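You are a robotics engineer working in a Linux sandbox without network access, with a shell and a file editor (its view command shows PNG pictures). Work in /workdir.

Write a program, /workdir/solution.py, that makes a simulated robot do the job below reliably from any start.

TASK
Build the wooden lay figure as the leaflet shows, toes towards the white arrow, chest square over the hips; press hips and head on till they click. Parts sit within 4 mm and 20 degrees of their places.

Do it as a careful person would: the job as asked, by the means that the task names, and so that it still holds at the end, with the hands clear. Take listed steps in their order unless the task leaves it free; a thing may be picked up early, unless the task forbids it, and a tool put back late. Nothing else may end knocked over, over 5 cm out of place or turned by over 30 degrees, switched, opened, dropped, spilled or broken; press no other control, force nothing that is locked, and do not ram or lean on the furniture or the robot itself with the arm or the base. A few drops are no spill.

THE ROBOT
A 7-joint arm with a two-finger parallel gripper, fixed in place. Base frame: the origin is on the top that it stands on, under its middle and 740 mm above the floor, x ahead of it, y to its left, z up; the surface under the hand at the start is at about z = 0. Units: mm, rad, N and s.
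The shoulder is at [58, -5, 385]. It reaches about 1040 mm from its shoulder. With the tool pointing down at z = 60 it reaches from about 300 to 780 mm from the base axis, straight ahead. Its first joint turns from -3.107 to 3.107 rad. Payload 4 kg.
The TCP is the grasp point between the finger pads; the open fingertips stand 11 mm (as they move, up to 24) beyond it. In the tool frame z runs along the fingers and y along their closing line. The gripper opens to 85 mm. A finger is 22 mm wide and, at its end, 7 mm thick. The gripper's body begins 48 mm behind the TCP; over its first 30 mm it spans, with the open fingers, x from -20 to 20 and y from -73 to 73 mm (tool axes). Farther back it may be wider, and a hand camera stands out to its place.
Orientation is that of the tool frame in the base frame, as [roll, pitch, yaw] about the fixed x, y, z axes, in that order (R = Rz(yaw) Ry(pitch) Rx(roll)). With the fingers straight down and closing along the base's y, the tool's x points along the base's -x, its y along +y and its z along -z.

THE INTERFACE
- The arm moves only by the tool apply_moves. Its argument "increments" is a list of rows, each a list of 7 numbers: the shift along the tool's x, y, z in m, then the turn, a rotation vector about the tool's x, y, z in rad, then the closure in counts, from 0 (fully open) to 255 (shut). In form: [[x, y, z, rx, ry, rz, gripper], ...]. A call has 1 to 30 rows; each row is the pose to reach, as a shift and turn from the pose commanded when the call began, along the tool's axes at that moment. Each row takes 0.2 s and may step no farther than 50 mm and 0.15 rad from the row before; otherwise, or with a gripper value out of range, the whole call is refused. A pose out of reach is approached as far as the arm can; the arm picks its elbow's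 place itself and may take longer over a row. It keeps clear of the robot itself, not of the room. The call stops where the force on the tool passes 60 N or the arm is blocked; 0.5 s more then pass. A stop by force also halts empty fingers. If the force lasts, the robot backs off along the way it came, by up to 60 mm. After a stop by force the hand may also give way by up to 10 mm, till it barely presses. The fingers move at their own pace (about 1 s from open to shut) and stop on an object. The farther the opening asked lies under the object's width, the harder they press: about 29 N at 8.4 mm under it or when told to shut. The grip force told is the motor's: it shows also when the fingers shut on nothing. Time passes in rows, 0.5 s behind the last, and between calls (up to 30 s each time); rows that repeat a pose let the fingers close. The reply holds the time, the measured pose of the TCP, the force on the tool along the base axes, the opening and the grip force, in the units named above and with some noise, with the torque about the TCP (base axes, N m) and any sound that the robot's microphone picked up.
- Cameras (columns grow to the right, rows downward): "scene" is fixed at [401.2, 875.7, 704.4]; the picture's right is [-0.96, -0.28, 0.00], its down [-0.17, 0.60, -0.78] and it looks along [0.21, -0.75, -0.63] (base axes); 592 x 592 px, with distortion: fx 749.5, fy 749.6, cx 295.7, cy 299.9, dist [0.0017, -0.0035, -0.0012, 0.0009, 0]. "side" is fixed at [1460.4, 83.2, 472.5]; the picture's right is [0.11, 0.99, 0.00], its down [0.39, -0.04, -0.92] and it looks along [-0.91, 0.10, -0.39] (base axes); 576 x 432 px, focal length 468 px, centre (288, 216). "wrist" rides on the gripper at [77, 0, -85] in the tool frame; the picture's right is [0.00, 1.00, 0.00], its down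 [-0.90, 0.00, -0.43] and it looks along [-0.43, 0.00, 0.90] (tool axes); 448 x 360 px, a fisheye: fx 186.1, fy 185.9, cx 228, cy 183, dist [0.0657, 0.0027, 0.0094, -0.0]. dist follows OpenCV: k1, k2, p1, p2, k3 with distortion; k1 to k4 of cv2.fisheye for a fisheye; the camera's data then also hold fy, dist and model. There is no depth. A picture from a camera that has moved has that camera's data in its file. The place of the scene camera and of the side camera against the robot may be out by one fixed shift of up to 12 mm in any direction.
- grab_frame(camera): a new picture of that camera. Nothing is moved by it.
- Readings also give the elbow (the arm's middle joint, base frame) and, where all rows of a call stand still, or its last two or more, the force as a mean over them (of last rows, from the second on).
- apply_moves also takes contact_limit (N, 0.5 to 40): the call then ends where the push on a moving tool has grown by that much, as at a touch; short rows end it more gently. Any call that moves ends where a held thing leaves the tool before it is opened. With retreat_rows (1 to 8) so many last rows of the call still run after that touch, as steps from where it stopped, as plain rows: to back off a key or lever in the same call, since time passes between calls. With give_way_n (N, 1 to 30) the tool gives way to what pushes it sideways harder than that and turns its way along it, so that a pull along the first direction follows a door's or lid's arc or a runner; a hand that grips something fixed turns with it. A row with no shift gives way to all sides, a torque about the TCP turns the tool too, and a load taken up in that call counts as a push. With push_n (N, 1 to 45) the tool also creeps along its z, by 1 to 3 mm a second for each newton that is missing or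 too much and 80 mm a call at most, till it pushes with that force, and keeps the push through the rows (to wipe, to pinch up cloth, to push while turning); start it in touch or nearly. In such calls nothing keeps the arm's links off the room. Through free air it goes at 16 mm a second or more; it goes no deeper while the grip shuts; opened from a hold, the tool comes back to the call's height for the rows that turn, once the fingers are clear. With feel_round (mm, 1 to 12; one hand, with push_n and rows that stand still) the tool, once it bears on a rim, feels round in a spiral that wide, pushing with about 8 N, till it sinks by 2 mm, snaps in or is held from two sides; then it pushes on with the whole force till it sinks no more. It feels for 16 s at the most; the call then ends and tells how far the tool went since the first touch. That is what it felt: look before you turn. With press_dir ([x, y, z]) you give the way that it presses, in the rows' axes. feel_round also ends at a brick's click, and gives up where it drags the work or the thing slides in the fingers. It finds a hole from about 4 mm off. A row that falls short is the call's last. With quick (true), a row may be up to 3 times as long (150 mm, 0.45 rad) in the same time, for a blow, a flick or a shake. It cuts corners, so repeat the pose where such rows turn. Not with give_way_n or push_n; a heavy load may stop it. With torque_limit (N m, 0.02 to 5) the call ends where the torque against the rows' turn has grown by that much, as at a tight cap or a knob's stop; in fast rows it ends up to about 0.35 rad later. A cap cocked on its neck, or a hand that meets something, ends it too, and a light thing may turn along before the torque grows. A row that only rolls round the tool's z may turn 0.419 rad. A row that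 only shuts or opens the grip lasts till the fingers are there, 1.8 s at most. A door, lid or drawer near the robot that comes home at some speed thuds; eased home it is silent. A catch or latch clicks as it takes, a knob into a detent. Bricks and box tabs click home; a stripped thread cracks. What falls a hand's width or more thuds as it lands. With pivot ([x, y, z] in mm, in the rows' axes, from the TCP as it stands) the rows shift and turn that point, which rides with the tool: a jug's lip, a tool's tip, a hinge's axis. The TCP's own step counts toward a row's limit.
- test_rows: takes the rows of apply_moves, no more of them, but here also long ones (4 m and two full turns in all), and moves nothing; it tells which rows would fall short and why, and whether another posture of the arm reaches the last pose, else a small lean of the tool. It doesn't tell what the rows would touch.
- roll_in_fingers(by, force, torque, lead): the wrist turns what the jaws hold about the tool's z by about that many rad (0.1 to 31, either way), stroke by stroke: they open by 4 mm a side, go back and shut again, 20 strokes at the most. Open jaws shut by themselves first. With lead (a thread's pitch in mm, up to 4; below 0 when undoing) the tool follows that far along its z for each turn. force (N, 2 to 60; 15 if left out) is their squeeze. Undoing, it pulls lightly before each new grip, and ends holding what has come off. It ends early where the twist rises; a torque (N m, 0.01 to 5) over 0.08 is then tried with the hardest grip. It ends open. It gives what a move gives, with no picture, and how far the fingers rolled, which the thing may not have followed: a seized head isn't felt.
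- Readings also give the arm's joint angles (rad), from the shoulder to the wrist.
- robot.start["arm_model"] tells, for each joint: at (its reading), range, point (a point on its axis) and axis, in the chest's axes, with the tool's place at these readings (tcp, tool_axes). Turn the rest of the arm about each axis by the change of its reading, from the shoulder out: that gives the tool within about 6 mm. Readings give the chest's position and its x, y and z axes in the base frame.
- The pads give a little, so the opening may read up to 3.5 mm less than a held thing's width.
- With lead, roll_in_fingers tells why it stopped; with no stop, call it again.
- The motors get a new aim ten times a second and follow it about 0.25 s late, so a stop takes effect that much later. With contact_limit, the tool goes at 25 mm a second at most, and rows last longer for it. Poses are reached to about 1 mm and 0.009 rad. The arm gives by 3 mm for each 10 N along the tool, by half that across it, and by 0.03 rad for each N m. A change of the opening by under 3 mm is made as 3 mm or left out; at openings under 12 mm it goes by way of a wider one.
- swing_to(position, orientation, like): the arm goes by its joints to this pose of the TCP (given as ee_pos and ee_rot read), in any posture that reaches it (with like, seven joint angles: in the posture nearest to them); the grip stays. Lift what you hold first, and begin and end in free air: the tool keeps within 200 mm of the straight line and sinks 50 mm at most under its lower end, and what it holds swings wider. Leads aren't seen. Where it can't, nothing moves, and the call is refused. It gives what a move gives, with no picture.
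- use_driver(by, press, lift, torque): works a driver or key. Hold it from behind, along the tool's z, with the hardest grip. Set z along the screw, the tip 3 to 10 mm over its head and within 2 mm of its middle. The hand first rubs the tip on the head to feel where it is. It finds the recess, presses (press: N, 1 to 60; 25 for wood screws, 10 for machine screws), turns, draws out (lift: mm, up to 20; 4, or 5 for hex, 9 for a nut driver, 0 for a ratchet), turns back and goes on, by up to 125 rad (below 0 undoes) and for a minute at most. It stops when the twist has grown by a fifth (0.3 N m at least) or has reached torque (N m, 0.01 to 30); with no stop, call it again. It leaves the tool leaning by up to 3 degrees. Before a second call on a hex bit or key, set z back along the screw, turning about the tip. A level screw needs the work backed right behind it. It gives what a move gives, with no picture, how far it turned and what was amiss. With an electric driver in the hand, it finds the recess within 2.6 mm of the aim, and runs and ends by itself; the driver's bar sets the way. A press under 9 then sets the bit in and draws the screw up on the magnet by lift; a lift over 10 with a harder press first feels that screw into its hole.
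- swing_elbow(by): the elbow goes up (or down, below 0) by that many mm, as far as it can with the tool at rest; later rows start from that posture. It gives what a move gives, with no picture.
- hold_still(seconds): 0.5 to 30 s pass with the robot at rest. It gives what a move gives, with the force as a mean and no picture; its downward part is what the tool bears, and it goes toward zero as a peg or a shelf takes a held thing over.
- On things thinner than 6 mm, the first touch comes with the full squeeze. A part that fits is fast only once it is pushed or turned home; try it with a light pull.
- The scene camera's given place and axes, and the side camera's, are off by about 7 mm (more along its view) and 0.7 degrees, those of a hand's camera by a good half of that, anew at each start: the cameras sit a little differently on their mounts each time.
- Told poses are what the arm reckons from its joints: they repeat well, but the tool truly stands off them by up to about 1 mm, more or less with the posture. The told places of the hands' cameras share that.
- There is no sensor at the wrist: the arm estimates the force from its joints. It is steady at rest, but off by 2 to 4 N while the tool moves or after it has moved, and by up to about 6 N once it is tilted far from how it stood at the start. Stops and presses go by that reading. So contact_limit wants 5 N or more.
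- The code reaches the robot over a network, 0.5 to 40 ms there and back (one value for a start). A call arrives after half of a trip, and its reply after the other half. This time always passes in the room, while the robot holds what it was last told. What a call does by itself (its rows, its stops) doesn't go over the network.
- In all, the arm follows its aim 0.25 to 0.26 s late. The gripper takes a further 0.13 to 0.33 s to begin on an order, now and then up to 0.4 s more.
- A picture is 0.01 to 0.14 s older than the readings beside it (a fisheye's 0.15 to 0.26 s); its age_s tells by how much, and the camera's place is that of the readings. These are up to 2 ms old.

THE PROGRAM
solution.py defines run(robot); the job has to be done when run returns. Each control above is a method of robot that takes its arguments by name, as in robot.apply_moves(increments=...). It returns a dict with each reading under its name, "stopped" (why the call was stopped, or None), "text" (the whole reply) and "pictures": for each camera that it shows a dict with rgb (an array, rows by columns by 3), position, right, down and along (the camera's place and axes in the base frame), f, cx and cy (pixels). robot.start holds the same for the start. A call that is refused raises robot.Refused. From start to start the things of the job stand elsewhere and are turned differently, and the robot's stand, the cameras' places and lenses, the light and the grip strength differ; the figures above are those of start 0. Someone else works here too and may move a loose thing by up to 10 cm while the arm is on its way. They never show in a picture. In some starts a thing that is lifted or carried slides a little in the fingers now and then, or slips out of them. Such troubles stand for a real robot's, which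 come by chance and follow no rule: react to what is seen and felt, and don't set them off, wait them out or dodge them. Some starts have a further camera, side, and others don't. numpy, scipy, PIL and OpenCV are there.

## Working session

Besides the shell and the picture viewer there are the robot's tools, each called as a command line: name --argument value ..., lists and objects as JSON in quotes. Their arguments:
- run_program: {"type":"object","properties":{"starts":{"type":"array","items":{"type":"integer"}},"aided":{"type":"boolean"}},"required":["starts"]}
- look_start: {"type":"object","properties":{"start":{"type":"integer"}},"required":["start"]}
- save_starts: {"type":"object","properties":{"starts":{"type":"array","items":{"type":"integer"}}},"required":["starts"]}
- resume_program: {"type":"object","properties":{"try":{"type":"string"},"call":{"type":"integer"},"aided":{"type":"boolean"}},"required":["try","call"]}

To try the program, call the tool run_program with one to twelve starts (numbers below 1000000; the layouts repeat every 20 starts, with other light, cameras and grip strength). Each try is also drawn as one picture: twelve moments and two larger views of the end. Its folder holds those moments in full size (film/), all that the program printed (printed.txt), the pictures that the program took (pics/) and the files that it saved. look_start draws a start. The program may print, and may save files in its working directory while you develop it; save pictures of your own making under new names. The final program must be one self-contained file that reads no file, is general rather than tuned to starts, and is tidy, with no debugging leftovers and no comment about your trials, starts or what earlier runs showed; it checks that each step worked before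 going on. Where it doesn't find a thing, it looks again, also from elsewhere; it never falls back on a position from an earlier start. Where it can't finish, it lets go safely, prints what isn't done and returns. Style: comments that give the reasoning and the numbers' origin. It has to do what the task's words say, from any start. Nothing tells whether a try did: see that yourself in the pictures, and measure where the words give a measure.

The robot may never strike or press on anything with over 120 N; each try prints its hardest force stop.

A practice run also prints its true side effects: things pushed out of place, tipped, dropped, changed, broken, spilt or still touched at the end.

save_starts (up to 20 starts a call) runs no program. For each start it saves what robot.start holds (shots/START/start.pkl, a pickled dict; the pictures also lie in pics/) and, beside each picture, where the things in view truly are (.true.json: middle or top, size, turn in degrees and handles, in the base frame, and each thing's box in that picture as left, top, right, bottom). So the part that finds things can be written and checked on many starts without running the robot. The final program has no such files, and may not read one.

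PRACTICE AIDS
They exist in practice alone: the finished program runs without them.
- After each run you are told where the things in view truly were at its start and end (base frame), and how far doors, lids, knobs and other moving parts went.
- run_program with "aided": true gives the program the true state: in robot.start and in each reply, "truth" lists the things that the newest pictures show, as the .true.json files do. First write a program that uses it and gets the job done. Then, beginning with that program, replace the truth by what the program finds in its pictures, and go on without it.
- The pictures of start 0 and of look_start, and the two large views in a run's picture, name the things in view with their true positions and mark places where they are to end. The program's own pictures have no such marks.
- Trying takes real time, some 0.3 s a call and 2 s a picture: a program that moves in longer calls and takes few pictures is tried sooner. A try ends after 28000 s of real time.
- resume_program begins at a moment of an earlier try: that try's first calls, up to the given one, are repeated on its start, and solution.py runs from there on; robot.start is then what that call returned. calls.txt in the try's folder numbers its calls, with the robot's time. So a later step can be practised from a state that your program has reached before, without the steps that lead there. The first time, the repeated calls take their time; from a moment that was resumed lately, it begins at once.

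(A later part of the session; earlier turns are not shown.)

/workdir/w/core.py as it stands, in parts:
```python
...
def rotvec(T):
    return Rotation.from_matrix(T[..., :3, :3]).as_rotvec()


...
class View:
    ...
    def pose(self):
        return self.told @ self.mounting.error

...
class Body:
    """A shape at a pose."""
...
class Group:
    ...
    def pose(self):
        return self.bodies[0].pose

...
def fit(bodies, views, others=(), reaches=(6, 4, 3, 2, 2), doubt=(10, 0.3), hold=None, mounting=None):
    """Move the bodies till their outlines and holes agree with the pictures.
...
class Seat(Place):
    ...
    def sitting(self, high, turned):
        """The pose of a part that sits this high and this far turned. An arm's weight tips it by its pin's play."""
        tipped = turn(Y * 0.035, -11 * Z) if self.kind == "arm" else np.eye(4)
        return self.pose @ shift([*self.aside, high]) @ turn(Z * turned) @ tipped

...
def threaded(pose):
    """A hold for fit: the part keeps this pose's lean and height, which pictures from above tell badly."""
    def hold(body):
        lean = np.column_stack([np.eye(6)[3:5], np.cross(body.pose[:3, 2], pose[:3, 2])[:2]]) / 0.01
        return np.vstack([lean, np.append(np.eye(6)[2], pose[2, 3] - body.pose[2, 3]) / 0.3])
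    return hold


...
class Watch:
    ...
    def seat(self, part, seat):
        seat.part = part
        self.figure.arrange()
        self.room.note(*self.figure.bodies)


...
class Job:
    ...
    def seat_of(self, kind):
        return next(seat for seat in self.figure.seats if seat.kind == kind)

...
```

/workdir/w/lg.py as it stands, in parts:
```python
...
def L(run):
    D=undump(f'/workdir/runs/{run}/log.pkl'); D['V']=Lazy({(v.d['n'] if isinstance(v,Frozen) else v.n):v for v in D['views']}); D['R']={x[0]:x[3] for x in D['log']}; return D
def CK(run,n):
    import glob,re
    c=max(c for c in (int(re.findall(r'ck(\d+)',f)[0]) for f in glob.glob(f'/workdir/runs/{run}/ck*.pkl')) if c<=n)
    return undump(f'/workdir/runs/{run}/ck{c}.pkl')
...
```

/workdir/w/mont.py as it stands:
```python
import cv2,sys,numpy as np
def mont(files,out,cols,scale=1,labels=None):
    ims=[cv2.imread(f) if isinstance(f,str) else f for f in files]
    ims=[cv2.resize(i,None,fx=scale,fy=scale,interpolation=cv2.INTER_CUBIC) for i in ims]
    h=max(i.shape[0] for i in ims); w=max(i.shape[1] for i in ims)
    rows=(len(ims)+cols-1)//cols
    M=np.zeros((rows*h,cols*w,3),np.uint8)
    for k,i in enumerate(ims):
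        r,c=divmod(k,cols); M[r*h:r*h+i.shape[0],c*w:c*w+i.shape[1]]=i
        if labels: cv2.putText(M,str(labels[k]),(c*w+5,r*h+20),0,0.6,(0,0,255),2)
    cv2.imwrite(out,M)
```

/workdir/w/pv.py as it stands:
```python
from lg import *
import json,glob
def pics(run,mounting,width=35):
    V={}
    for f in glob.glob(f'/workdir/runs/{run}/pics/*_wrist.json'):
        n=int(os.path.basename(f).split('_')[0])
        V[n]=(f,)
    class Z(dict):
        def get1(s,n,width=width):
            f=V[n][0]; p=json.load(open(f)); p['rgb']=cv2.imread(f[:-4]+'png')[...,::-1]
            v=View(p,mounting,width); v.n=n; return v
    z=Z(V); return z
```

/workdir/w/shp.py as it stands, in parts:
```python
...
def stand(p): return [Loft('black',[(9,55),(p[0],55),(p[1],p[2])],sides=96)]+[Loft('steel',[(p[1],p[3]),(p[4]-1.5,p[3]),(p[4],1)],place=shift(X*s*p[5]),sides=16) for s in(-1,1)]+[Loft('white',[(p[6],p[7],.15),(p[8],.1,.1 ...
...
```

View /tmp/a.png

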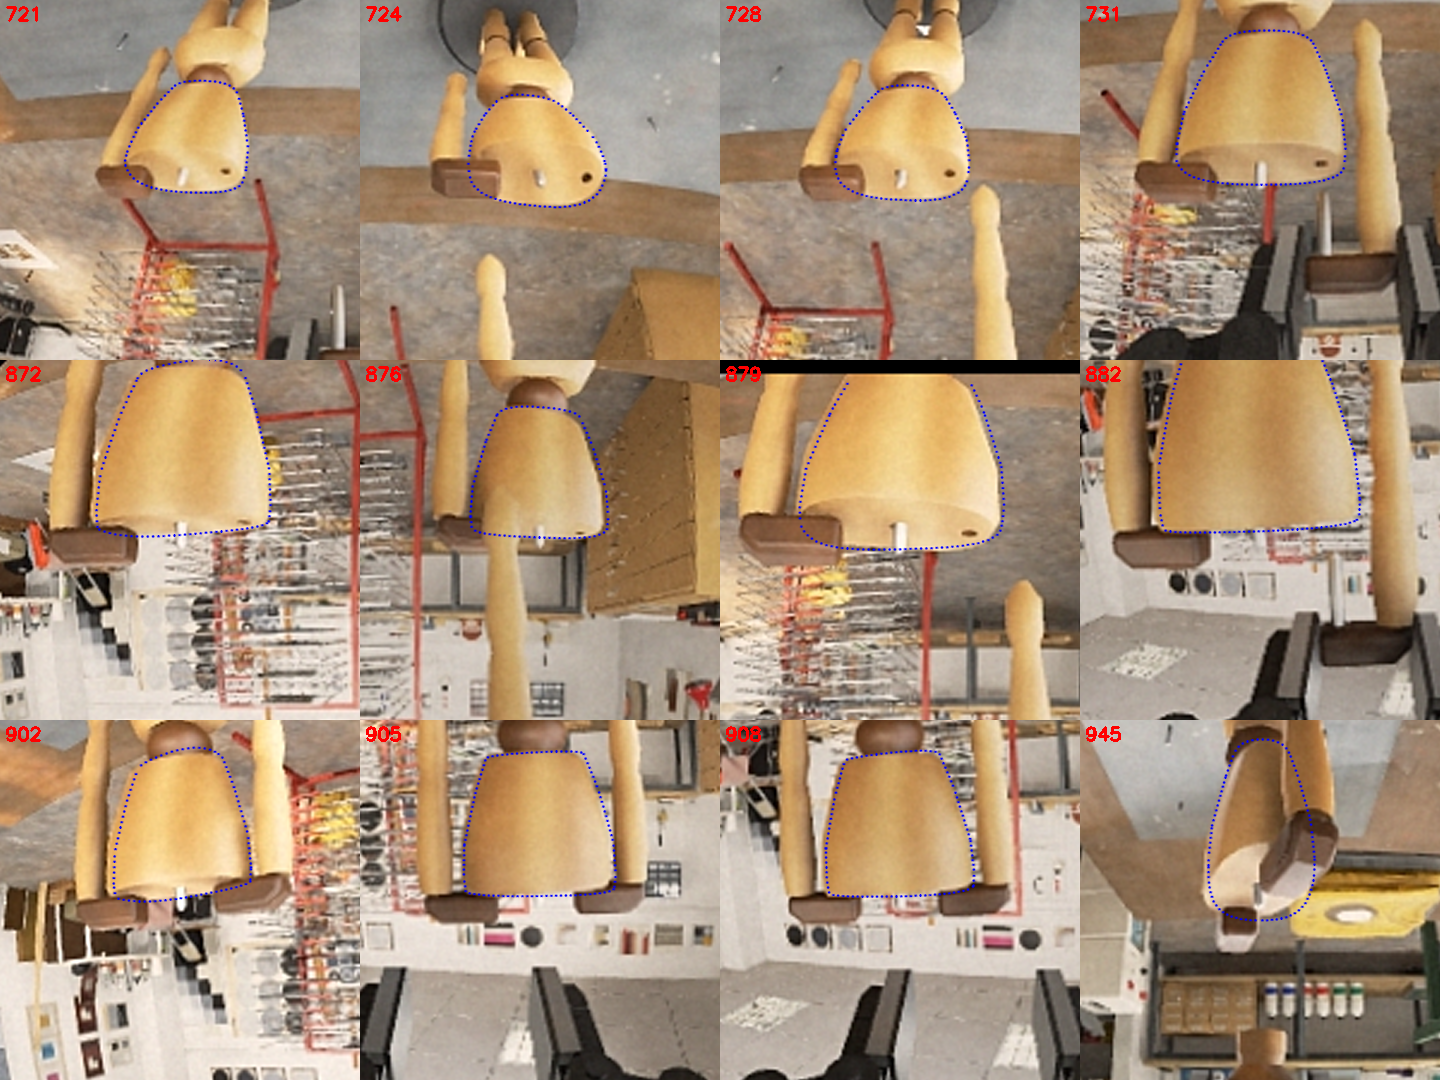

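```bash
cd /workdir/w; export OMP_NUM_THREADS=1 OPENBLAS_NUM_THREADS=1; python - <<'E'
from pv import *
job=CK('027_start115',2000); m=job.driver.mountings['wrist']
P=pics('026_start115',m)
F=job.figure; seat=job.seat_of('chest')
print(F.stand.pose[:3,3])
for ns in [(721,724,728),(731,),(835,),(872,876,879),(882,),(902,905,908),(939,942,945),(948,),(966,969,972),(979,984,991,996,1000,1003)]:
    vs=[P.get1(n) for n in ns]; out=[]
    for t in np.arange(-.6,.61,.1):
        b=Body('chest',seat.sitting(0,t))
        mm=fit([b],vs,[x for x in F.bodies if x.kind not in('chest','arm','head')],(4,3,2,2),(0.6,0.1),threaded(b.pose))[0]
        out.append((round(mm,2),round(np.degrees(rotvec(inv(seat.pose)@b.pose)[2]),1),round(np.degrees(t))))
    print(ns,'from0',out[6],'best',sorted(out)[::-1][:3])
import re,collections
C=collections.defaultdict(list)
for f in sorted(glob.glob('/workdir/runs/01[78]*/notes.txt')+glob.glob('/workdir/runs/02*/notes.txt')):
    kind=None;pr=0
    for l in open(f):
        w=l.split()
        if len(w)<2: continue
        if w[1] in('PLAN','PUT','END'):
            if pr: C[kind].append((pr,f.split('/')[3][:3]+f.split('/')[3][9:],at,d))
            pr=0;kind=w[2] if len(w)>2 else None;at=w[0];d=' '.join(w[-3:])
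        if w[1]=='probe': pr+=1
for k,v in C.items(): print(k,len(v),[x for x in v if x[0]>1])
E
```

```text
[466.02 369.83   1.18]
(721, 724, 728) from0 (np.float64(0.91), np.float64(1.0), 0) best [(np.float64(0.91), np.float64(1.3), 6), (np.float64(0.91), np.float64(1.0), 17), (np.float64(0.91), np.float64(1.0), 0)]
(731,) from0 (np.float64(0.82), np.float64(0.3), 0) best [(np.float64(0.88), np.float64(7.5), 17), (np.float64(0.87), np.float64(4.4), 11), (np.float64(0.86), np.float64(-2.7), -11)]
(835,) from0 (np.float64(0.88), np.float64(-18.1), 0) best [(np.float64(0.89), np.float64(-17.7), 6), (np.float64(0.89), np.float64(-19.5), -23), (np.float64(0.89), np.float64(-19.7), -29)]
(872, 876, 879) from0 (np.float64(0.79), np.float64(-15.9), 0) best [(np.float64(0.82), np.float64(-17.7), -17), (np.float64(0.82), np.float64(-18.2), -23), (np.float64(0.81), np.float64(-13.8), 11)]
(882,) from0 (np.float64(0.76), np.float64(-18.0), 0) best [(np.float64(0.84), np.float64(-26.9), -29), (np.float64(0.83), np.float64(-21.9), -17), (np.float64(0.83), np.float64(-23.9), -23)]
(902, 905, 908) from0 (np.float64(0.88), np.float64(-17.8), 0) best [(np.float64(0.9), np.float64(-23.3), -34), (np.float64(0.89), np.float64(-14.1), 11), (np.float64(0.89), np.float64(-16.3), 6)]
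(939, 942, 945) from0 (np.float64(0.49), np.float64(-11.3), 0) best [(np.float64(0.71), np.float64(-21.4), -34), (np.float64(0.69), np.float64(-23.4), -17), (np.float64(0.68), np.float64(-23.6), -23)]
(948,) from0 (np.float64(0.45), np.float64(3.8), 0) best [(np.float64(0.59), np.float64(-32.5), -34), (np.float64(0.57), np.float64(-22.2), -11), (np.float64(0.57), np.float64(-27.0), -23)]
(966, 969, 972) from0 (np.float64(0.43), np.float64(3.5), 0) best [(np.float64(0.69), np.float64(-22.7), -6), (np.float64(0.68), np.float64(-23.4), -17), (np.float64(0.67), np.float64(-26.0), -29)]
(979, 984, 991, 996, 1000, 1003) from0 (np.float64(0.47), np.float64(-10.5), 0) best [(np.float64(0.58), np.float64(-18.5), -23), (np.float64(0.57), np.float64(-18.2), -11), (np.float64(0.55), np.float64(-19.2), -17)]
shin 58 []
thigh 58 [(4, '01885', '195', 'L4,90 d0 o34-22'), (2, '01888', '162', 'L2,82 d0 o34-22')]
hips 28 [(36, '01762', '300', 'L46,52 d0 o64-52'), (4, '01767', '293', 'L53,45 d0 o64-52'), (2, '01888', '300', 'L61,37 d0 o64-52'), (3, '020106', '266', 'L59,45 d0 o64-52'), (11, '027117', '297', 'L61,37 d0 o64-52')]
ball 27 [(6, '01762', '774', 'L1,0 d4 o39-27')]
chest 27 [(2, '01764', '446', 'L1,0 d0 o47-35')]
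arm 68 [(2, '01764', '722', 'L51,37 d12 o40-28'), (3, '01764', '918', 'L19,74 d2 o33-28'), (2, '01770', '524', 'L58,30 d12 o40-28'), (3, '01770', '614', 'L13,75 d10 o40-28'), (3, '01774', '561', 'L58,30 d12 o40-28'), (2, '01777', '616', 'L58,29 d12 o40-28'), (2, '01778', '533', 'L2,0 d0 o26-14'), (2, '01883', '568', 'L9,7 d2 o26-14'), (3, '01884', '600', 'L9,7 d2 o26-14'), (2, '01888', '519', 'L58,30 d12 o40-28'), (3, '01889', '608', 'L58,30 d12 o40-28'), (3, '01893', '511', 'L10,90 d2 o26-14'), (2, '01893', '582', 'L9,7 d2 o26-14'), (14, '01895', '435', 'L51,37 d12 o33-28'), (2, '01895', '634', 'L9,7 d2 o26-14'), (2, '025106', '650', 'L58,30 d12 o40-28')]
head 27 [(2, '01886', '589', 'L1,82 d0 o40-28'), (9, '01889', '695', 'L15,59 d0 o40-28')]
```

```bash
cd /workdir/w; export OMP_NUM_THREADS=1 OPENBLAS_NUM_THREADS=1; awk '$1>=435 && $1<=560' ../runs/018_start95/notes.txt | cut -c1-130 | head -60; python - <<'E'
from lg import *
D=L('018_start95'); last=None
for n,_,_,r in D['log']:
    if 445<n<560:
        t=[(x['name'][7:],np.round(x['centre']).astype(int).tolist(),int(x['yaw']),x.get('tilt')) for x in r.get('truth',[]) if ('chest' in x['name'] or 'arm' in x['name']) and x['centre'][2]>40]
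        if t and t!=last and (n<490 or n%6==0): print(n,t,r['ee_pos'])
        last=t
E
```

```text
435  follow 3 0.94 597.0 [-0.01  0.27 -2.33] [-0.06 -0.04  0.19]
435   exam chest 3 1 1.0 205.0 [-0.06  0.15] 0.0 0.14
435  seated chest 3 1.0 205.0
435 PLAN arm Seat c5.5(3.8 1.7) L51,37 d12 o33-28
453 take arm 3 0.99 [ 0.92  0.25 -0.12] [ 0.15 -0.22  0.26]
455  at None [0.99 0.57 1.49] [-0.11  0.06 -0.2 ]
457  width 28.1 28.4 34.5 [-0.31 -0.33  0.49] [-0.05  0.02  0.06]
460  hold 0.96 126.0 [-0.1   1.61 -0.5 ] [ 1.23  0.49 -1.19] 28.1
474  hold 0.97 127.0 [ 0.14  0.05 -0.21] [-0.44 -0.09  0.06] 28.1
474  follow 3 0.92 721.0 [-0.18  0.14  1.13] [-0.02  0.01 -0.18]
474   exam chest 3 1 1.0 183.0 [0.13 0.42] 0.0 0.3
477  hold 0.9 127.0 [-0.06  0.11  0.46] [ 0.07  0.35 -0.01] 28.1
477  follow 4 0.9 1078.0 [ 0.27  0.05 -0.15] [ 0.01  0.03 -0.18]
477   exam chest 4 1 0.99 273.0 [0.22 0.45] 0.0 0.58
479  probe [-0.2  0.   0. ] True [-0.12  1.01 -0.43] [-0.8, 0.0, 1.4]
480   push 1.0 -0.04 1.6 False
481   push 2.0 0.25 3.1 False
482   push 3.0 0.52 4.2 False
483   push 4.0 0.7 5.9 False
484   push 5.0 0.69 7.2 False
488  probe [ 0.2 -0.4  0. ] True [-0.13  0.41 -0.33] [-0.8, 0.8, 2.1]
489   push 1.0 0.02 0.6 False
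490   push 2.0 0.33 2.2 False
491   push 3.0 0.36 3.9 False
492   push 4.0 0.42 4.2 False
493   push 5.0 0.98 6.3 False
494   push 6.0 0.98 6.4 False
495   push 7.0 1.13 8.1 False
499  probe [ 1.  -0.4  0. ] True [ 1.08 -0.19 -0.13] [-0.5, 1.7, 1.3]
500   push 1.0 0.19 2.0 False
501   push 2.0 0.41 3.8 False
502   push 3.0 0.43 3.7 False
503   push 4.0 0.77 5.5 False
504   push 5.0 0.81 6.7 False
505   push 6.0 1.1 8.5 False
509  probe [-1.  -0.4  0. ] True [-0.92  0.11 -0.33] [-0.2, 0.7, 2.2]
512  probe [-0.2 -0.8  0. ] True [-0.22 -0.79 -0.13] [-1.7, 0.1, 1.3]
515  probe [1.4 0.8 0. ] True [ 1.37  0.01 -0.52] [1.1, 0.5, 2.7]
518  probe [-2.2  0.   0. ] True [-3.02  0.41 -0.23] [2.0, 0.0, 0.6]
521  probe [-1.8 -0.8  0. ] True [-1.52 -0.39 -0.33] [0.2, -1.3, 0.0]
524  probe [1.4 1.2 0. ] True [ 1.58  1.01 -0.63] [-0.2, -0.6, -0.3]
527  probe [ 1.  -1.6  0. ] True [ 0.68 -2.29  0.07] [0.2, 1.2, 0.8]
530  probe [-1.8  1.2  0. ] True [-2.62  0.91 -0.42] [1.0, -1.6, 1.3]
533  probe [ 2.6 -0.4  0. ] True [ 3.08 -0.39 -0.23] [0.2, 1.3, 0.8]
536  probe [-1.4  1.2  0. ] True [-1.43  2.41 -0.52] [0.2, -0.1, 0.5]
539  probe [ 1.8 -1.2  0. ] True [ 2.38 -1.79 -0.43] [1.2, 0.8, 0.9]
542 TROUBLE the arm did not find its way in 
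544  hold 0.98 126.0 [-0.02 -0.09 -0.35] [ 0.08 -0.36  0.07] 28.1
544 PUT arm Place 0.45
550  hold 0.98 121.0 [ 0.   -0.36 -0.2 ] [-0.07 -0.15  0.13] 28.1
551  parked None [0.41 0.26 0.35] [ 0.09 -0.24  0.15]
553 PLAN arm Seat c3.7(2.2 1.5) L58,30 d12 o40-28
446 [('chest', [467, 370, 212], -90, 0)] [471.5, 481.5, 38.5]
458 [('chest', [467, 370, 212], -90, 0), ('arm', [397, 568, 56], 58, 90)] [444.2, 536.3, 74.9]
459 [('chest', [467, 370, 212], -90, 0), ('arm', [397, 568, 55], 58, 90)] [444.1, 536.2, 74.4]
461 [('chest', [467, 370, 212], -90, 0), ('arm', [368, 568, 57], 58, 90)] [415.2, 536.5, 76.0]
462 [('chest', [467, 370, 212], -90, 0), ('arm', [367, 568, 382], 58, 90)] [414.1, 536.0, 401.0]
463 [('chest', [467, 370, 212], -90, 0), ('arm', [392, 470, 271], 62, 42)] [413.0, 458.8, 326.8]
464 [('chest', [467, 370, 212], -90, 0), ('arm', [467, 401, 344], 89, 1)] [448.5, 400.6, 401.3]
465 [('chest', [467, 370, 212], -90, 0), ('arm', [468, 400, 305], 89, 1)] [449.4, 400.1, 362.5]
466 [('chest', [467, 370, 212], -90, 0), ('arm', [443, 456, 286], 89, 2)] [424.5, 456.1, 343.1]
467 [('chest', [467, 370, 212], -90, 0), ('arm', [444, 456, 287], 89, 1)] [425.3, 456.1, 344.1]
469 [('chest', [467, 370, 212], -90, 0), ('arm', [491, 346, 323], 89, 1)] [471.9, 345.8, 380.0]
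472 [('chest', [467, 370, 212], -90, 0), ('arm', [468, 401, 304], 89, 2)] [449.2, 400.9, 361.1]
473 [('chest', [467, 370, 212], -90, 0), ('arm', [468, 400, 305], 89, 1)] [449.3, 400.2, 361.8]
475 [('chest', [467, 370, 212], -90, 0), ('arm', [466, 401, 228], 88, 0)] [447.3, 399.9, 285.4]
476 [('chest', [467, 370, 212], -90, 0), ('arm', [466, 401, 229], 88, 0)] [447.4, 399.8, 285.8]
478 [('chest', [467, 370, 212], -90, 0), ('arm', [466, 401, 222], 88, 0)] [446.7, 399.2, 279.7]
479 [('chest', [468, 371, 212], -90, 1), ('arm', [466, 402, 218], 89, 0)] [446.7, 400.1, 275.2]
480 [('chest', [468, 370, 212], -90, 0), ('arm', [466, 401, 218], 89, 0)] [446.6, 399.4, 275.2]
481 [('chest', [468, 370, 212], -91, 1), ('arm', [466, 401, 218], 89, 0)] [446.9, 399.7, 275.0]
482 [('chest', [468, 371, 212], -92, 1), ('arm', [467, 402, 218], 89, 1)] [447.5, 400.0, 274.9]
483 [('chest', [468, 371, 212], -93, 1), ('arm', [467, 402, 218], 89, 1)] [447.8, 399.9, 274.8]
484 [('chest', [468, 371, 212], -94, 1), ('arm', [468, 402, 218], 89, 1)] [448.1, 400.2, 274.9]
485 [('chest', [467, 370, 212], -94, 1), ('arm', [466, 401, 218], 89, 0)] [447.0, 399.2, 275.0]
486 [('chest', [468, 370, 212], -93, 0), ('arm', [466, 400, 221], 88, 0)] [447.2, 398.9, 278.3]
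487 [('chest', [468, 370, 212], -93, 0), ('arm', [466, 401, 221], 89, 0)] [447.2, 399.0, 278.1]
488 [('chest', [467, 370, 212], -93, 1), ('arm', [466, 401, 218], 89, 0)] [446.7, 399.5, 275.3]
489 [('chest', [468, 370, 212], -93, 0), ('arm', [466, 400, 218], 89, 0)] [446.8, 398.8, 275.3]
492 [('chest', [468, 370, 212], -95, 1), ('arm', [467, 401, 218], 89, 1)] [447.5, 399.2, 275.1]
498 [('chest', [468, 370, 212], -95, 0), ('arm', [467, 400, 221], 88, 0)] [448.5, 398.5, 278.1]
510 [('chest', [468, 370, 212], -98, 0), ('arm', [465, 400, 221], 89, 0)] [445.7, 398.6, 278.5]
516 [('chest', [468, 370, 212], -98, 0), ('arm', [467, 400, 221], 89, 0)] [448.5, 398.5, 278.4]
522 [('chest', [468, 370, 212], -97, 0), ('arm', [464, 399, 221], 89, 0)] [445.2, 397.7, 278.7]
528 [('chest', [468, 370, 212], -97, 0), ('arm', [467, 398, 221], 89, 0)] [447.4, 396.5, 278.4]
534 [('chest', [468, 370, 212], -97, 0), ('arm', [469, 400, 221], 89, 0)] [450.0, 398.7, 278.3]
540 [('chest', [468, 370, 212], -98, 0), ('arm', [468, 397, 222], 89, 0)] [448.3, 396.1, 278.6]
546 [('chest', [468, 370, 212], -98, 0), ('arm', [373, 196, 331], 55, 44)] [398.5, 187.6, 385.2]
```

```bash
cd /workdir; ls; ls src w runs | head -150; wc -l src/*
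```

```text
__pycache__
bak
pics
runs
shots
solution.py
src
start0
w
runs:
002_start14
003_start14
004_start14
005_start0
005_start1
006_start22
006_start24
006_start27
006_start30
006_start32
006_start39
007_start39
008_start39
009_start30
009_start39
010_start30
011_start30
011_start39
012_start30
013_start30
014_start0
014_start1
014_start22
014_start27
014_start30
014_start39
015_start40
015_start41
015_start43
015_start44
015_start47
015_start48
016_start25
016_start26
016_start29
016_start31
016_start33
016_start34
016_start35
016_start36
016_start37
016_start38
016_start52
017_start61
017_start62
017_start64
017_start67
017_start70
017_start71
017_start72
017_start74
017_start77
017_start78
017_start79
018_start80
018_start83
018_start84
018_start85
018_start86
018_start88
018_start89
018_start91
018_start93
018_start95
018_start96
019_start100
019_start101
019_start102
019_start103
019_start104
019_start105
019_start106
019_start107
019_start108
019_start109
020_start103
020_start106
025_start103
025_start106
026_start110
026_start111
026_start112
026_start113
026_start114
026_start115
026_start117
026_start118
026_start119
027_start114
027_start115
027_start117

src:
a_head.py
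b_kin.py
d_shape.py
e_view.py
f_room.py
g_drive.py
h_find.py
i_parts.py
j_plan.py
k_survey.py
l_figure.py
m_job.py

w:
a.png
allc.pkl
b.png
ba0.py
bench
bench.py
bld.sh
cal14.pkl
core.py
dbg.py
det.py
dev_hook.py
e1.py
e2.py
e3.py
e4.py
e5.py
ed.py
exp1.py
exp2.py
exp3.py
explore2.py
explore3.py
fin.py
geo.py
hd.py
hd2.py
hd3.py
hd4.py
heads.pkl
ld.py
lg.py
m0.png
m1.png
m2.png
m3.png
mk.sh
mont.py
notes.txt
o1.txt
o2.txt
parts0.pkl
   118 src/a_head.py
   122 src/b_kin.py
   221 src/d_shape.py
   290 src/e_view.py
    77 src/f_room.py
   243 src/g_drive.py
   110 src/h_find.py
   186 src/i_parts.py
   347 src/j_plan.py
   125 src/k_survey.py
   146 src/l_figure.py
   636 src/m_job.py
  2621 total
```

```bash
cd /workdir; cat src/l_figure.py
```

```text
# --------------------------------------------------------------------------
# The figure
# --------------------------------------------------------------------------

PLAY = 0.5  # mm that a part can shift on its rod


class Seat(Place):
    """A place in the figure, given in the frame of the body whose rod or hole makes it.

    twist is how far a part may be turned in it: by as much as moves the far side of what it
    carries by 2 mm, half of what the task allows.
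    """

    def __init__(self, figure, kind, carrier, local, depth, drop, twist=np.pi):
        self.figure, self.kind, self.carrier, self.local = figure, kind, carrier, local
        self.depth, self.drop, self.twist = depth, drop, twist
        # An arm's limb hangs beside the chest, so a swing must end with all of it above the chest.
        self.hover = max(depth + HOVER, 15 - SHAPES[kind].hull[:, 2].min())
        self.part, self.mended = None, 0
        self.clicks, self.clicked = kind in ("hips", "head"), False
        self.aside, self.high, self.turned = np.zeros(2), 0.0, 0.0  # how the part sits here

    @property
    def pose(self):
        return self.figure.body(self.carrier).pose @ self.local

    @property
    def poses(self):
        return self.pose @ np.array(alike(self.kind))

    def sitting(self, high, turned):
        """The pose of a part that sits this high and this far turned. An arm's weight tips it by its pin's play."""
        tipped = turn(Y * 0.035, -11 * Z) if self.kind == "arm" else np.eye(4)
        return self.pose @ shift([*self.aside, high]) @ turn(Z * turned) @ tipped

    def record(self, pose, high):
        """Keep what can be true of a fitted pose: the part can only turn on its rod, and shift by its play."""
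        off = inv(self.pose) @ nearest_alike(self.kind, pose, self.pose)
        aside = apply(off, mouth(self.kind) / 2)[:2]
        self.aside, self.high = aside / max(1, np.linalg.norm(aside) / PLAY), high
        self.turned = 0.0 if self.kind == "hips" else rotvec(off)[2]

    def sits_well(self):
        """A round part has nothing to catch on: if it is a little high, the next one bears it down."""
        down = self.high < (4 if self.kind in ROUND else 2.5) or not self.figure.may_hang(self)
        return down and abs(self.turned) < self.twist and self.clicked == self.clicks


class Figure:
    """The stand, and the seats in the order of the leaflet with what sits in them."""

    def __init__(self, stand):
        self.stand = stand
        legs = [X * x for x in (-LEG_X, LEG_X)]
        # Heights add up the parts' lengths; a depth is what then is left of the rod (or the pin's length).
        self.seats = [Seat(self, *row) for row in (
            *[("shin", "stand", shift(leg + DISC_TOP * Z), 125, 4, 0.18) for leg in legs],
            *[("thigh", "stand", shift(leg + 87 * Z), 63, 4) for leg in legs],
            ("hips", "stand", shift(143 * Z), 7, 0),
            ("ball", "hips", shift(28 * Z), 74, 8),
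            ("chest", "hips", shift(44 * Z), 58, 4, 0.06),
            *[("arm", "chest", turn(Z * yaw) @ shift([SHOULDER_X, 0, 50]), 22, 12, 0.13) for yaw in (0, np.pi)],
            ("head", "hips", shift(94 * Z), 8, 0))]

    @property
    def filled(self):
        return [seat for seat in self.seats if seat.part]

    @property
    def bodies(self):
        return [self.stand] + [seat.part for seat in self.filled]

    def body(self, kind):
        return next(body for body in self.bodies if body.kind == kind)

    def vacant(self, kind):
        """The empty seats for a kind of part whose rod or hole is there."""
        kinds = [body.kind for body in self.bodies]
        return [seat for seat in self.seats if seat.kind == kind and not seat.part and seat.carrier in kinds]

    def arrange(self):
        """Put each seated part where its seat has it; the arms go with the chest."""
        for seat in self.filled:
            seat.part.pose = seat.sitting(seat.high, seat.turned)

    def follow(self, views, others):
        """Fit the figure as a whole to the pictures, since the stand is loose; tells whether it was found."""
        group = Group(self.bodies)
        before, best = group.pose, (0.5, None)
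        for reaches, doubt in (((4, 3, 2, 2), (1.5, 0.01)), ((12, 8, 5, 3, 2, 2), (8, 0.1))):
            group.pose = before
            match = fit([group], views, others, reaches, doubt, upright)[0]
            note(" follow", len(views), match, group.seen, *gap6(before, group.pose))
            if group.seen < 60:  # too little of it shows to tell
                best = (1.0, before)
            elif match > best[0]:
                best = (match + 0.05, group.pose)
            if best[0] > 0.85:
                break
        if best[1] is None:
            group.pose = before
            return False
        # The parts' play on their rods can pass for a turn of 1.5 degrees; only the arrow tells it better.
        like = best[1] if angle(best[1][:3, 1], before[:3, 1]) > 0.026 else before
        alone = Body("stand", axes(like[:3, 1], Z, best[1][:3, 3]))
        fit([alone], views, [other for other in others if other is not self.stand], (3, 2, 2), (1.0, 0.02), upright)
        group.pose = axes(alone.pose[:3, 1], Z, best[1][:3, 3])
        return True

    def may_hang(self, seat):
        """Whether a part could sit too high. It can't once it, or a part over it on the rods, has clicked."""
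        return seat.kind == "arm" or not any(other.clicked for other in self.seats[self.seats.index(seat):])

    def examine(self, seat, views, others, highest=0.0):
        """Fit the part in a seat, where it may have turned or hung up as high as highest; gives the best fit."""
        def tried(high, turned):
            part = Body(seat.kind, seat.sitting(high, turned))
            part.match = fit([part], views, others, (4, 3, 2, 2), (0.6, 0.1), threaded(part.pose))[0]
            # What shows counts for or against a pose; hanging up is rare, so it needs the clearer case.
            part.high, part.worth = high, (part.match - 0.5 - 0.06 * (high > 0)) * np.sqrt(min(part.seen, 100))
            return part

        others = [other for other in others if other is not seat.part]
        ways = [tried(high, seat.turned) for high in {0.0, seat.high * self.may_hang(seat)}]
        if self.may_hang(seat) and (highest > 2.5 or max(way.match for way in ways) < 0.8):
            ways += [tried(high, seat.turned) for high in np.arange(3, max(highest, min(seat.depth, 24)) + 1, 3)]
        best = max(ways, key=lambda way: way.worth)
        if best.match < 0.8 and seat.twist < np.pi:
            ways += [tried(high, turned) for high in {0.0, best.high} for turned in np.linspace(-1.2, 1.2, 9)]
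        best = max(ways, key=lambda way: way.worth)
        if best.match > 0.6 and best.seen > 30:
            seat.record(best.pose, best.high)
            self.arrange()
        note("  exam", seat.kind, len(views), len(ways), best.match, best.seen, seat.aside, seat.high, np.degrees(seat.turned))
        return best


def threaded(pose):
    """A hold for fit: the part keeps this pose's lean and height, which pictures from above tell badly."""
    def hold(body):
        lean = np.column_stack([np.eye(6)[3:5], np.cross(body.pose[:3, 2], pose[:3, 2])[:2]]) / 0.01
        return np.vstack([lean, np.append(np.eye(6)[2], pose[2, 3] - body.pose[2, 3]) / 0.3])
    return hold
```

```bash
cd /workdir; sed -n 1,330p src/m_job.py
```

```text
# --------------------------------------------------------------------------
# Knowing where things are
# --------------------------------------------------------------------------

# Shifts of the tool (its own axes) from which a second and a third picture may be taken.
GLANCES = grid([-30, 0, 30], [-55, -30, 0, 30, 55], [0, -30, -60])


class Watch:
    """Keeps track of the stand and the parts: those in the figure, the loose ones and the missing ones."""

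    def __init__(self, driver):
        self.driver, self.room, self.survey = driver, driver.room, Survey(driver)
        self.figure, self.loose, self.missing = None, [], []
        self.hints = []  # where missing parts were last seen, or seem to be
        # What has to be looked at before the work can go on.
        self.to_search = self.to_review = self.stand_lost = False

    @property
    def bodies(self):
        return self.loose + self.figure.bodies + [self.survey.holder, self.survey.leaflet]

    def begin(self):
        """The first look; parts may lie up to a hand's breadth off the board."""
        views = self.survey.first_look()
        self.figure = Figure(self.survey.stand)
        self.missing = [Body(kind, self.room.board.pose) for kind, count in PARTS.items() for _ in range(count)]
        self.find(views, (-450, -225), (450, 225))
        self.to_search = bool(self.missing)

    def sharpness(self, tool, points):
        """How well a picture with the tool at this pose would tell where the points are: a 3 x 3 weight."""
        view, load = self.driver.view.moved(tool), self.driver.load
        seen = view.shows(points, 12)
        if load:
            seen[seen] = ~Body(load.kind, tool @ load.pose).hides(view.eye, points[seen])
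        rays = points[seen] - view.eye
        rays /= np.sum(rays ** 2, 1, keepdims=True)
        return np.sum(rays ** 2) * np.eye(3) - rays.T @ rays

    def stereo(self, bodies):
        """Three pictures of the bodies: from the two places near by that add most, and last from where the tool is."""
        driver, views = self.driver, []
        home, points = driver.aim @ driver.drift, self.room.points()
        margin = min(5, 0.7 * driver.clearance(home, points))
        subject = np.vstack([thin(body.cloud(), body.shape.radius / 3) for body in bodies])
        tools = [shift(Z * rise) @ home @ shift(offset) for offset in GLANCES for rise in (0, 30)]
        options = [(tool, self.sharpness(tool, subject)) for tool in tools]
        known = self.sharpness(home, subject) + 1e-6 * np.eye(3)
        while options and len(views) < 2:
            tool, weight = options.pop(int(np.argmin([np.trace(inv(known + weight)) for _, weight in options])))
            if driver.can_glide([(driver.tool, tool), (home, tool)], points, margin):
                driver.glide(tool)
                views.append(driver.look())
                known = known + weight
        driver.glide(home)
        return views + [driver.look()]

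    def add(self, part):
        self.loose.append(part)
        self.room.note(part)

    def remove(self, part):
        """Take a part off the table or out of the figure."""
        self.room.clouds.pop(part, None)
        self.loose = [other for other in self.loose if other is not part]
        for seat in self.figure.filled:
            if seat.part is part:
                seat.part, seat.clicked = None, False

    def lose(self, part):
        note("LOST", part.kind)
        self.remove(part)
        self.missing.append(part)
        self.hints, self.to_search = self.hints + [part.middle], True

    def roll_call(self, views):
        """Check the loose parts that the pictures show from near by; those that have gone are missing."""
        for part in self.loose[:]:
            near = [view for view in views if np.linalg.norm(view.eye - part.middle) < 330]
            probe = Body(part.kind, part.pose)
            match = fit([probe], near, [body for body in self.bodies if body is not part], (3, 2, 2), (1.5, 0.05))[0]
            if probe.seen > 20 and match < 0.75: note("  roll", part.kind, len(near), match, probe.seen)
            if probe.seen > 20 and match < 0.4:
                self.lose(part)

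    def follow_figure(self, views):
        self.stand_lost = not self.figure.follow(views, self.bodies)
        self.room.note(*self.figure.bodies)
        if self.stand_lost:
            raise Trouble("the stand is not where it was")

    def examine(self, seat, views, highest=0.0):
        best = self.figure.examine(seat, views, self.bodies, highest)
        self.room.note(*self.figure.bodies)
        return best

    def find(self, views, low, high):
        """Look for the missing parts in a box (low and high x and y in the board's frame)."""
        wanted = [part.kind for part in self.missing]
        found, guesses = find_parts(views, self.room.board, low, high, wanted, self.bodies)
        for part in found:
            note("found", part.kind, part.match, part.middle, part.pose[2, :3])
            self.missing.remove(next(other for other in self.missing if other.kind == part.kind))
            self.add(part)
        self.hints = [guess.middle for guess in guesses]

    def search(self):
        """Look for the missing parts: round where each was last seen, then over the board, then over the whole table.

        Each wide look is followed by close ones at the places that were nearly convincing.
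        """
        if any(np.linalg.norm(spot[:2] - self.figure.stand.pose[:2, 3]) < DISC_RADIUS for spot in self.hints):
            self.review()
        for length, back, front in (None, None, None), (350, 105, -125), (525, 200, -200):
            if self.missing and length:
                views = self.survey.overview(length, back, front)
                self.roll_call(views)
                self.find(views, (-length - 100, front - 100), (length + 100, back + 150))
            for spot in self.hints:
                if self.missing:
                    views, local = self.survey.around(spot * [1, 1, 0]), apply(inv(self.room.board.pose), spot)[:2]
                    self.roll_call(views)
                    self.find(views, local - 150, local + 150)
        self.to_search, self.hints = False, []

    def find_stand(self):
        views = self.survey.around(self.figure.stand.pose[:3, 3])
        if not self.figure.follow(views, self.bodies):
            Group(self.figure.bodies).pose = find_stand(views, self.room.board).pose
        self.follow_figure(views)

    def review(self):
        """Look at the figure from all sides, and check every part in it."""
        figure = self.figure
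        top = max(body.cloud()[:, 2].max() for body in figure.bodies)
        views = self.survey.circle(figure.stand.pose, top)
        note("REVIEW", len(views))
        for _ in range(2):  # the parts' turns and the figure's place are found by turns
            self.follow_figure(views)
            fits = [(seat, self.examine(seat, views)) for seat in figure.filled]
        for seat, best in fits:
            # A part that has clicked, or that bears another, is there whatever the pictures say.
            sure = seat.clicked or seat.kind not in ("arm", figure.filled[-1].kind)
            if best.match < 0.45 and best.seen > 60 and not sure:
                self.lose(seat.part)
        # A part that is missed may be in its seat after all.
        for part in self.missing[:]:
            for seat in figure.vacant(part.kind):
                best = self.examine(seat, views)
                if part in self.missing and best.match > 0.75 and best.seen > 60:
                    self.missing.remove(part)
                    self.seat(part, seat)
        self.to_review = False

    def seat(self, part, seat):
        seat.part = part
        self.figure.arrange()
        self.room.note(*self.figure.bodies)


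# --------------------------------------------------------------------------
# The job
# --------------------------------------------------------------------------

SKEWS = (0.0, 0.13, -0.13, 0.26, -0.26, 0.52, -0.52)  # by which the fingers may swivel a part: up to 30 degrees
THOROUGH = 3000  # grasps to try on a part in the figure, where its neighbours rule out most of the easy ones


class Hunch:
    """Where the way in may be: chances over the misses along x and y (mm) and, for two holes, in twist.

    Along x, the way the camera looks, errors are half as large again as along y, where the fingers
    centre the part. A twist counts by how far it shifts a leg's hole.
    """

    def __init__(self, two_holes):
        self.misses = grid(span(-5, 5, 0.4), span(-4, 4, 0.4), span(-1.2, 1.2, 0.4) if two_holes else [0])
        self.chance = (1 + np.sum((self.misses / [1.8, 1.2, 0.6]) ** 2, 1)) ** -2.0
        self.catch = 0.8 if two_holes else 1.0  # mm that the chamfers make up for
        self.neighbours = cKDTree(self.misses).query_ball_point(self.misses, 0.7 * self.catch)

    def likeliest(self):
        return self.misses[np.argmax([self.chance[near].sum() for near in self.neighbours])]

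    def rule_out(self, miss):
        self.chance *= 1 - 0.9 * np.exp(-(np.linalg.norm(self.misses - miss, axis=1) / self.catch) ** 4)


class Job:
    """Does, step by step, whatever the state of things says is next."""

    def __init__(self, robot):
        self.driver = Driver(robot)
        self.room, self.watch = self.driver.room, Watch(self.driver)
        # The held part: its pose in the tool frame and the fingers' opening when it was last sure.
        self.held = self.first_hold = self.grip_width = None
        self.fumbles = 0  # how often it could not be set down from this grasp
        self.unrest = 0.0  # grows by 0.1 with each setback, till a part is seated

    @property
    def figure(self):
        return self.watch.figure

    @property
    def in_hand(self):
        return self.driver.load.pose

    def work(self):
        """Go on till all is done, or till one part has had 15 setbacks; a clean build takes under 20 steps."""
        for _ in range(100):
            step = self.next_step()
            if not step or self.unrest > 1.5:
                return
            self.attempt(step)

    def attempt(self, step):
        """Do a step. Whatever goes wrong in it, the state of things says what is next, and the hand ends empty."""
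        try:
            step()
        except Exception as trouble:
            print(f"Setback: {trouble}.")
            note("TROUBLE", trouble, "" if isinstance(trouble, Trouble) else traceback.format_exc())
            self.unrest += 0.1

    def finish(self):
        """Set down what is still held, take the hand away, and tell how things stand."""
        self.fumbles = 3
        for step in (self.put_down, self.put_down, self.put_down_here):
            if self.held:
                self.attempt(step)
        if self.figure:
            self.attempt(self.withdraw)
            undone = [f"{seat.kind} {'not home' if seat.part else 'not put on'}"
                      for seat in self.figure.seats if not (seat.part and seat.sits_well())]
        else:
            undone = ["nothing is built, as the stand was not found"]
        print("Not done: " + "; ".join(undone) + "." if undone else "The figure is built.")

    def withdraw(self):
        """Bring the hand well above all that is on the table, on the robot's side of the figure."""
        stand = self.figure.stand.pose[:3, 3]
        eye = 0.7 * stand + 520 * Z
        if not self.driver.go_to_any([(angle(T[:3, 2], -Z), T) for _, T in camera_poses(eye, stand)]):
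            self.driver.nudge(100 * Z, contact_limit=8)

    def next_step(self):
        """The step to do next, or None where all is done that can be."""
        watch = self.watch
        if not self.figure:
            return watch.begin
        if watch.stand_lost:
            return watch.find_stand
        if self.held:
            return self.put_down
        if watch.to_search:
            return watch.search
        if watch.to_review:
            return watch.review
        for seat in self.figure.filled:
            if not seat.sits_well() and seat.mended < 3:
                return functools.partial(self.mend, seat)
        for seat in self.figure.seats:
            if not seat.part:
                return functools.partial(self.bring, seat.kind)
        return None

    # ---- Choosing ----

    def planner(self, part, places, without=()):
        return Planner(self.driver, part, places, self.unrest, without)

    def cover(self, part):
        """The loose parts that lie on top of this one."""
        own = part.cloud()
        below = cKDTree(own[:, :2])

        def covers(points):
            distance, nearest = below.query(points[:, :2], distance_upper_bound=2.0)
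            over = np.isfinite(distance)
            return over.sum() > 5 and points[over, 2].mean() > own[nearest[over], 2].mean() + 3
        return [other for other in self.watch.loose if other is not part and covers(other.cloud())]

    def plan_for(self, parts, seats, without=()):
        """The best way found to bring one of the parts to one of the seats, or its first leg; or None."""
        # A lying part suits fewer seats than a standing one, so it has the first choice.
        for standing in (False, True):
            planners = [self.planner(part, seats, without) for part in parts
                        if (part.pose[2, 2] > 0.7) == standing and not self.cover(part)]
            best = cheapest(planner.direct(planner.part.pose, patience=THOROUGH // 3) for planner in planners)
            # A second grasp costs about as much as one tight spot does.
            if not best or best.cost > 1.5:
                budget = best.cost - 1 if best else np.inf
                best = cheapest(planner.detour(budget=budget) for planner in planners) or best
            if best:
                return best
        return None

    def choose(self, kind):
        """The next move towards filling a seat of this kind."""
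        vacant = self.figure.vacant(kind)
        parts = [part for part in self.watch.loose if part.kind == kind]
        plan = self.plan_for(parts, vacant)
        # An arm's upper face decides from which side the hand hangs it on a shoulder, and that side
        # may be shut. Then the arm that hangs on the other shoulder moves over.
        for seat in self.figure.filled:
            if not plan and seat.kind == kind == "arm" and self.plan_for(parts, [seat], [seat.part]):
                plan = self.planner(seat.part, vacant).direct(seat.part.pose, seat.hover, patience=THOROUGH)
        if plan:
            return plan
        # Failing that, the part is brought into the open; the less the fingers have to swivel it, the better.
        self.unrest += 0.2
        for skew in SKEWS:
            for part in parts:
                plan = self.bring_out(part, skew) or self.make_room(part, skew)
                if plan:
                    return plan
        # Perhaps it does not lie as was thought: it is searched for anew.
        for part in parts:
            self.watch.lose(part)
        self.watch.to_search = True
        raise Trouble(f"there is no way to take the {kind}" if parts else f"the {kind} is nowhere to be seen")

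    def bring_out(self, part, skew, without=()):
        """A plan that sets the part down at a roomy spot: properly if that can be, else tilted as it lies now."""
        if all(other in without for other in self.cover(part)):
            for rests, drop in ((safe_rests(part.kind), 0), ([grounded(part.kind, part.pose)], 4)):
                spots = parking(self.room, part, rests)
                if len(spots):
                    plan = self.planner(part, [Place(spots, drop=drop)], without).direct(part.pose, skew=skew)
```

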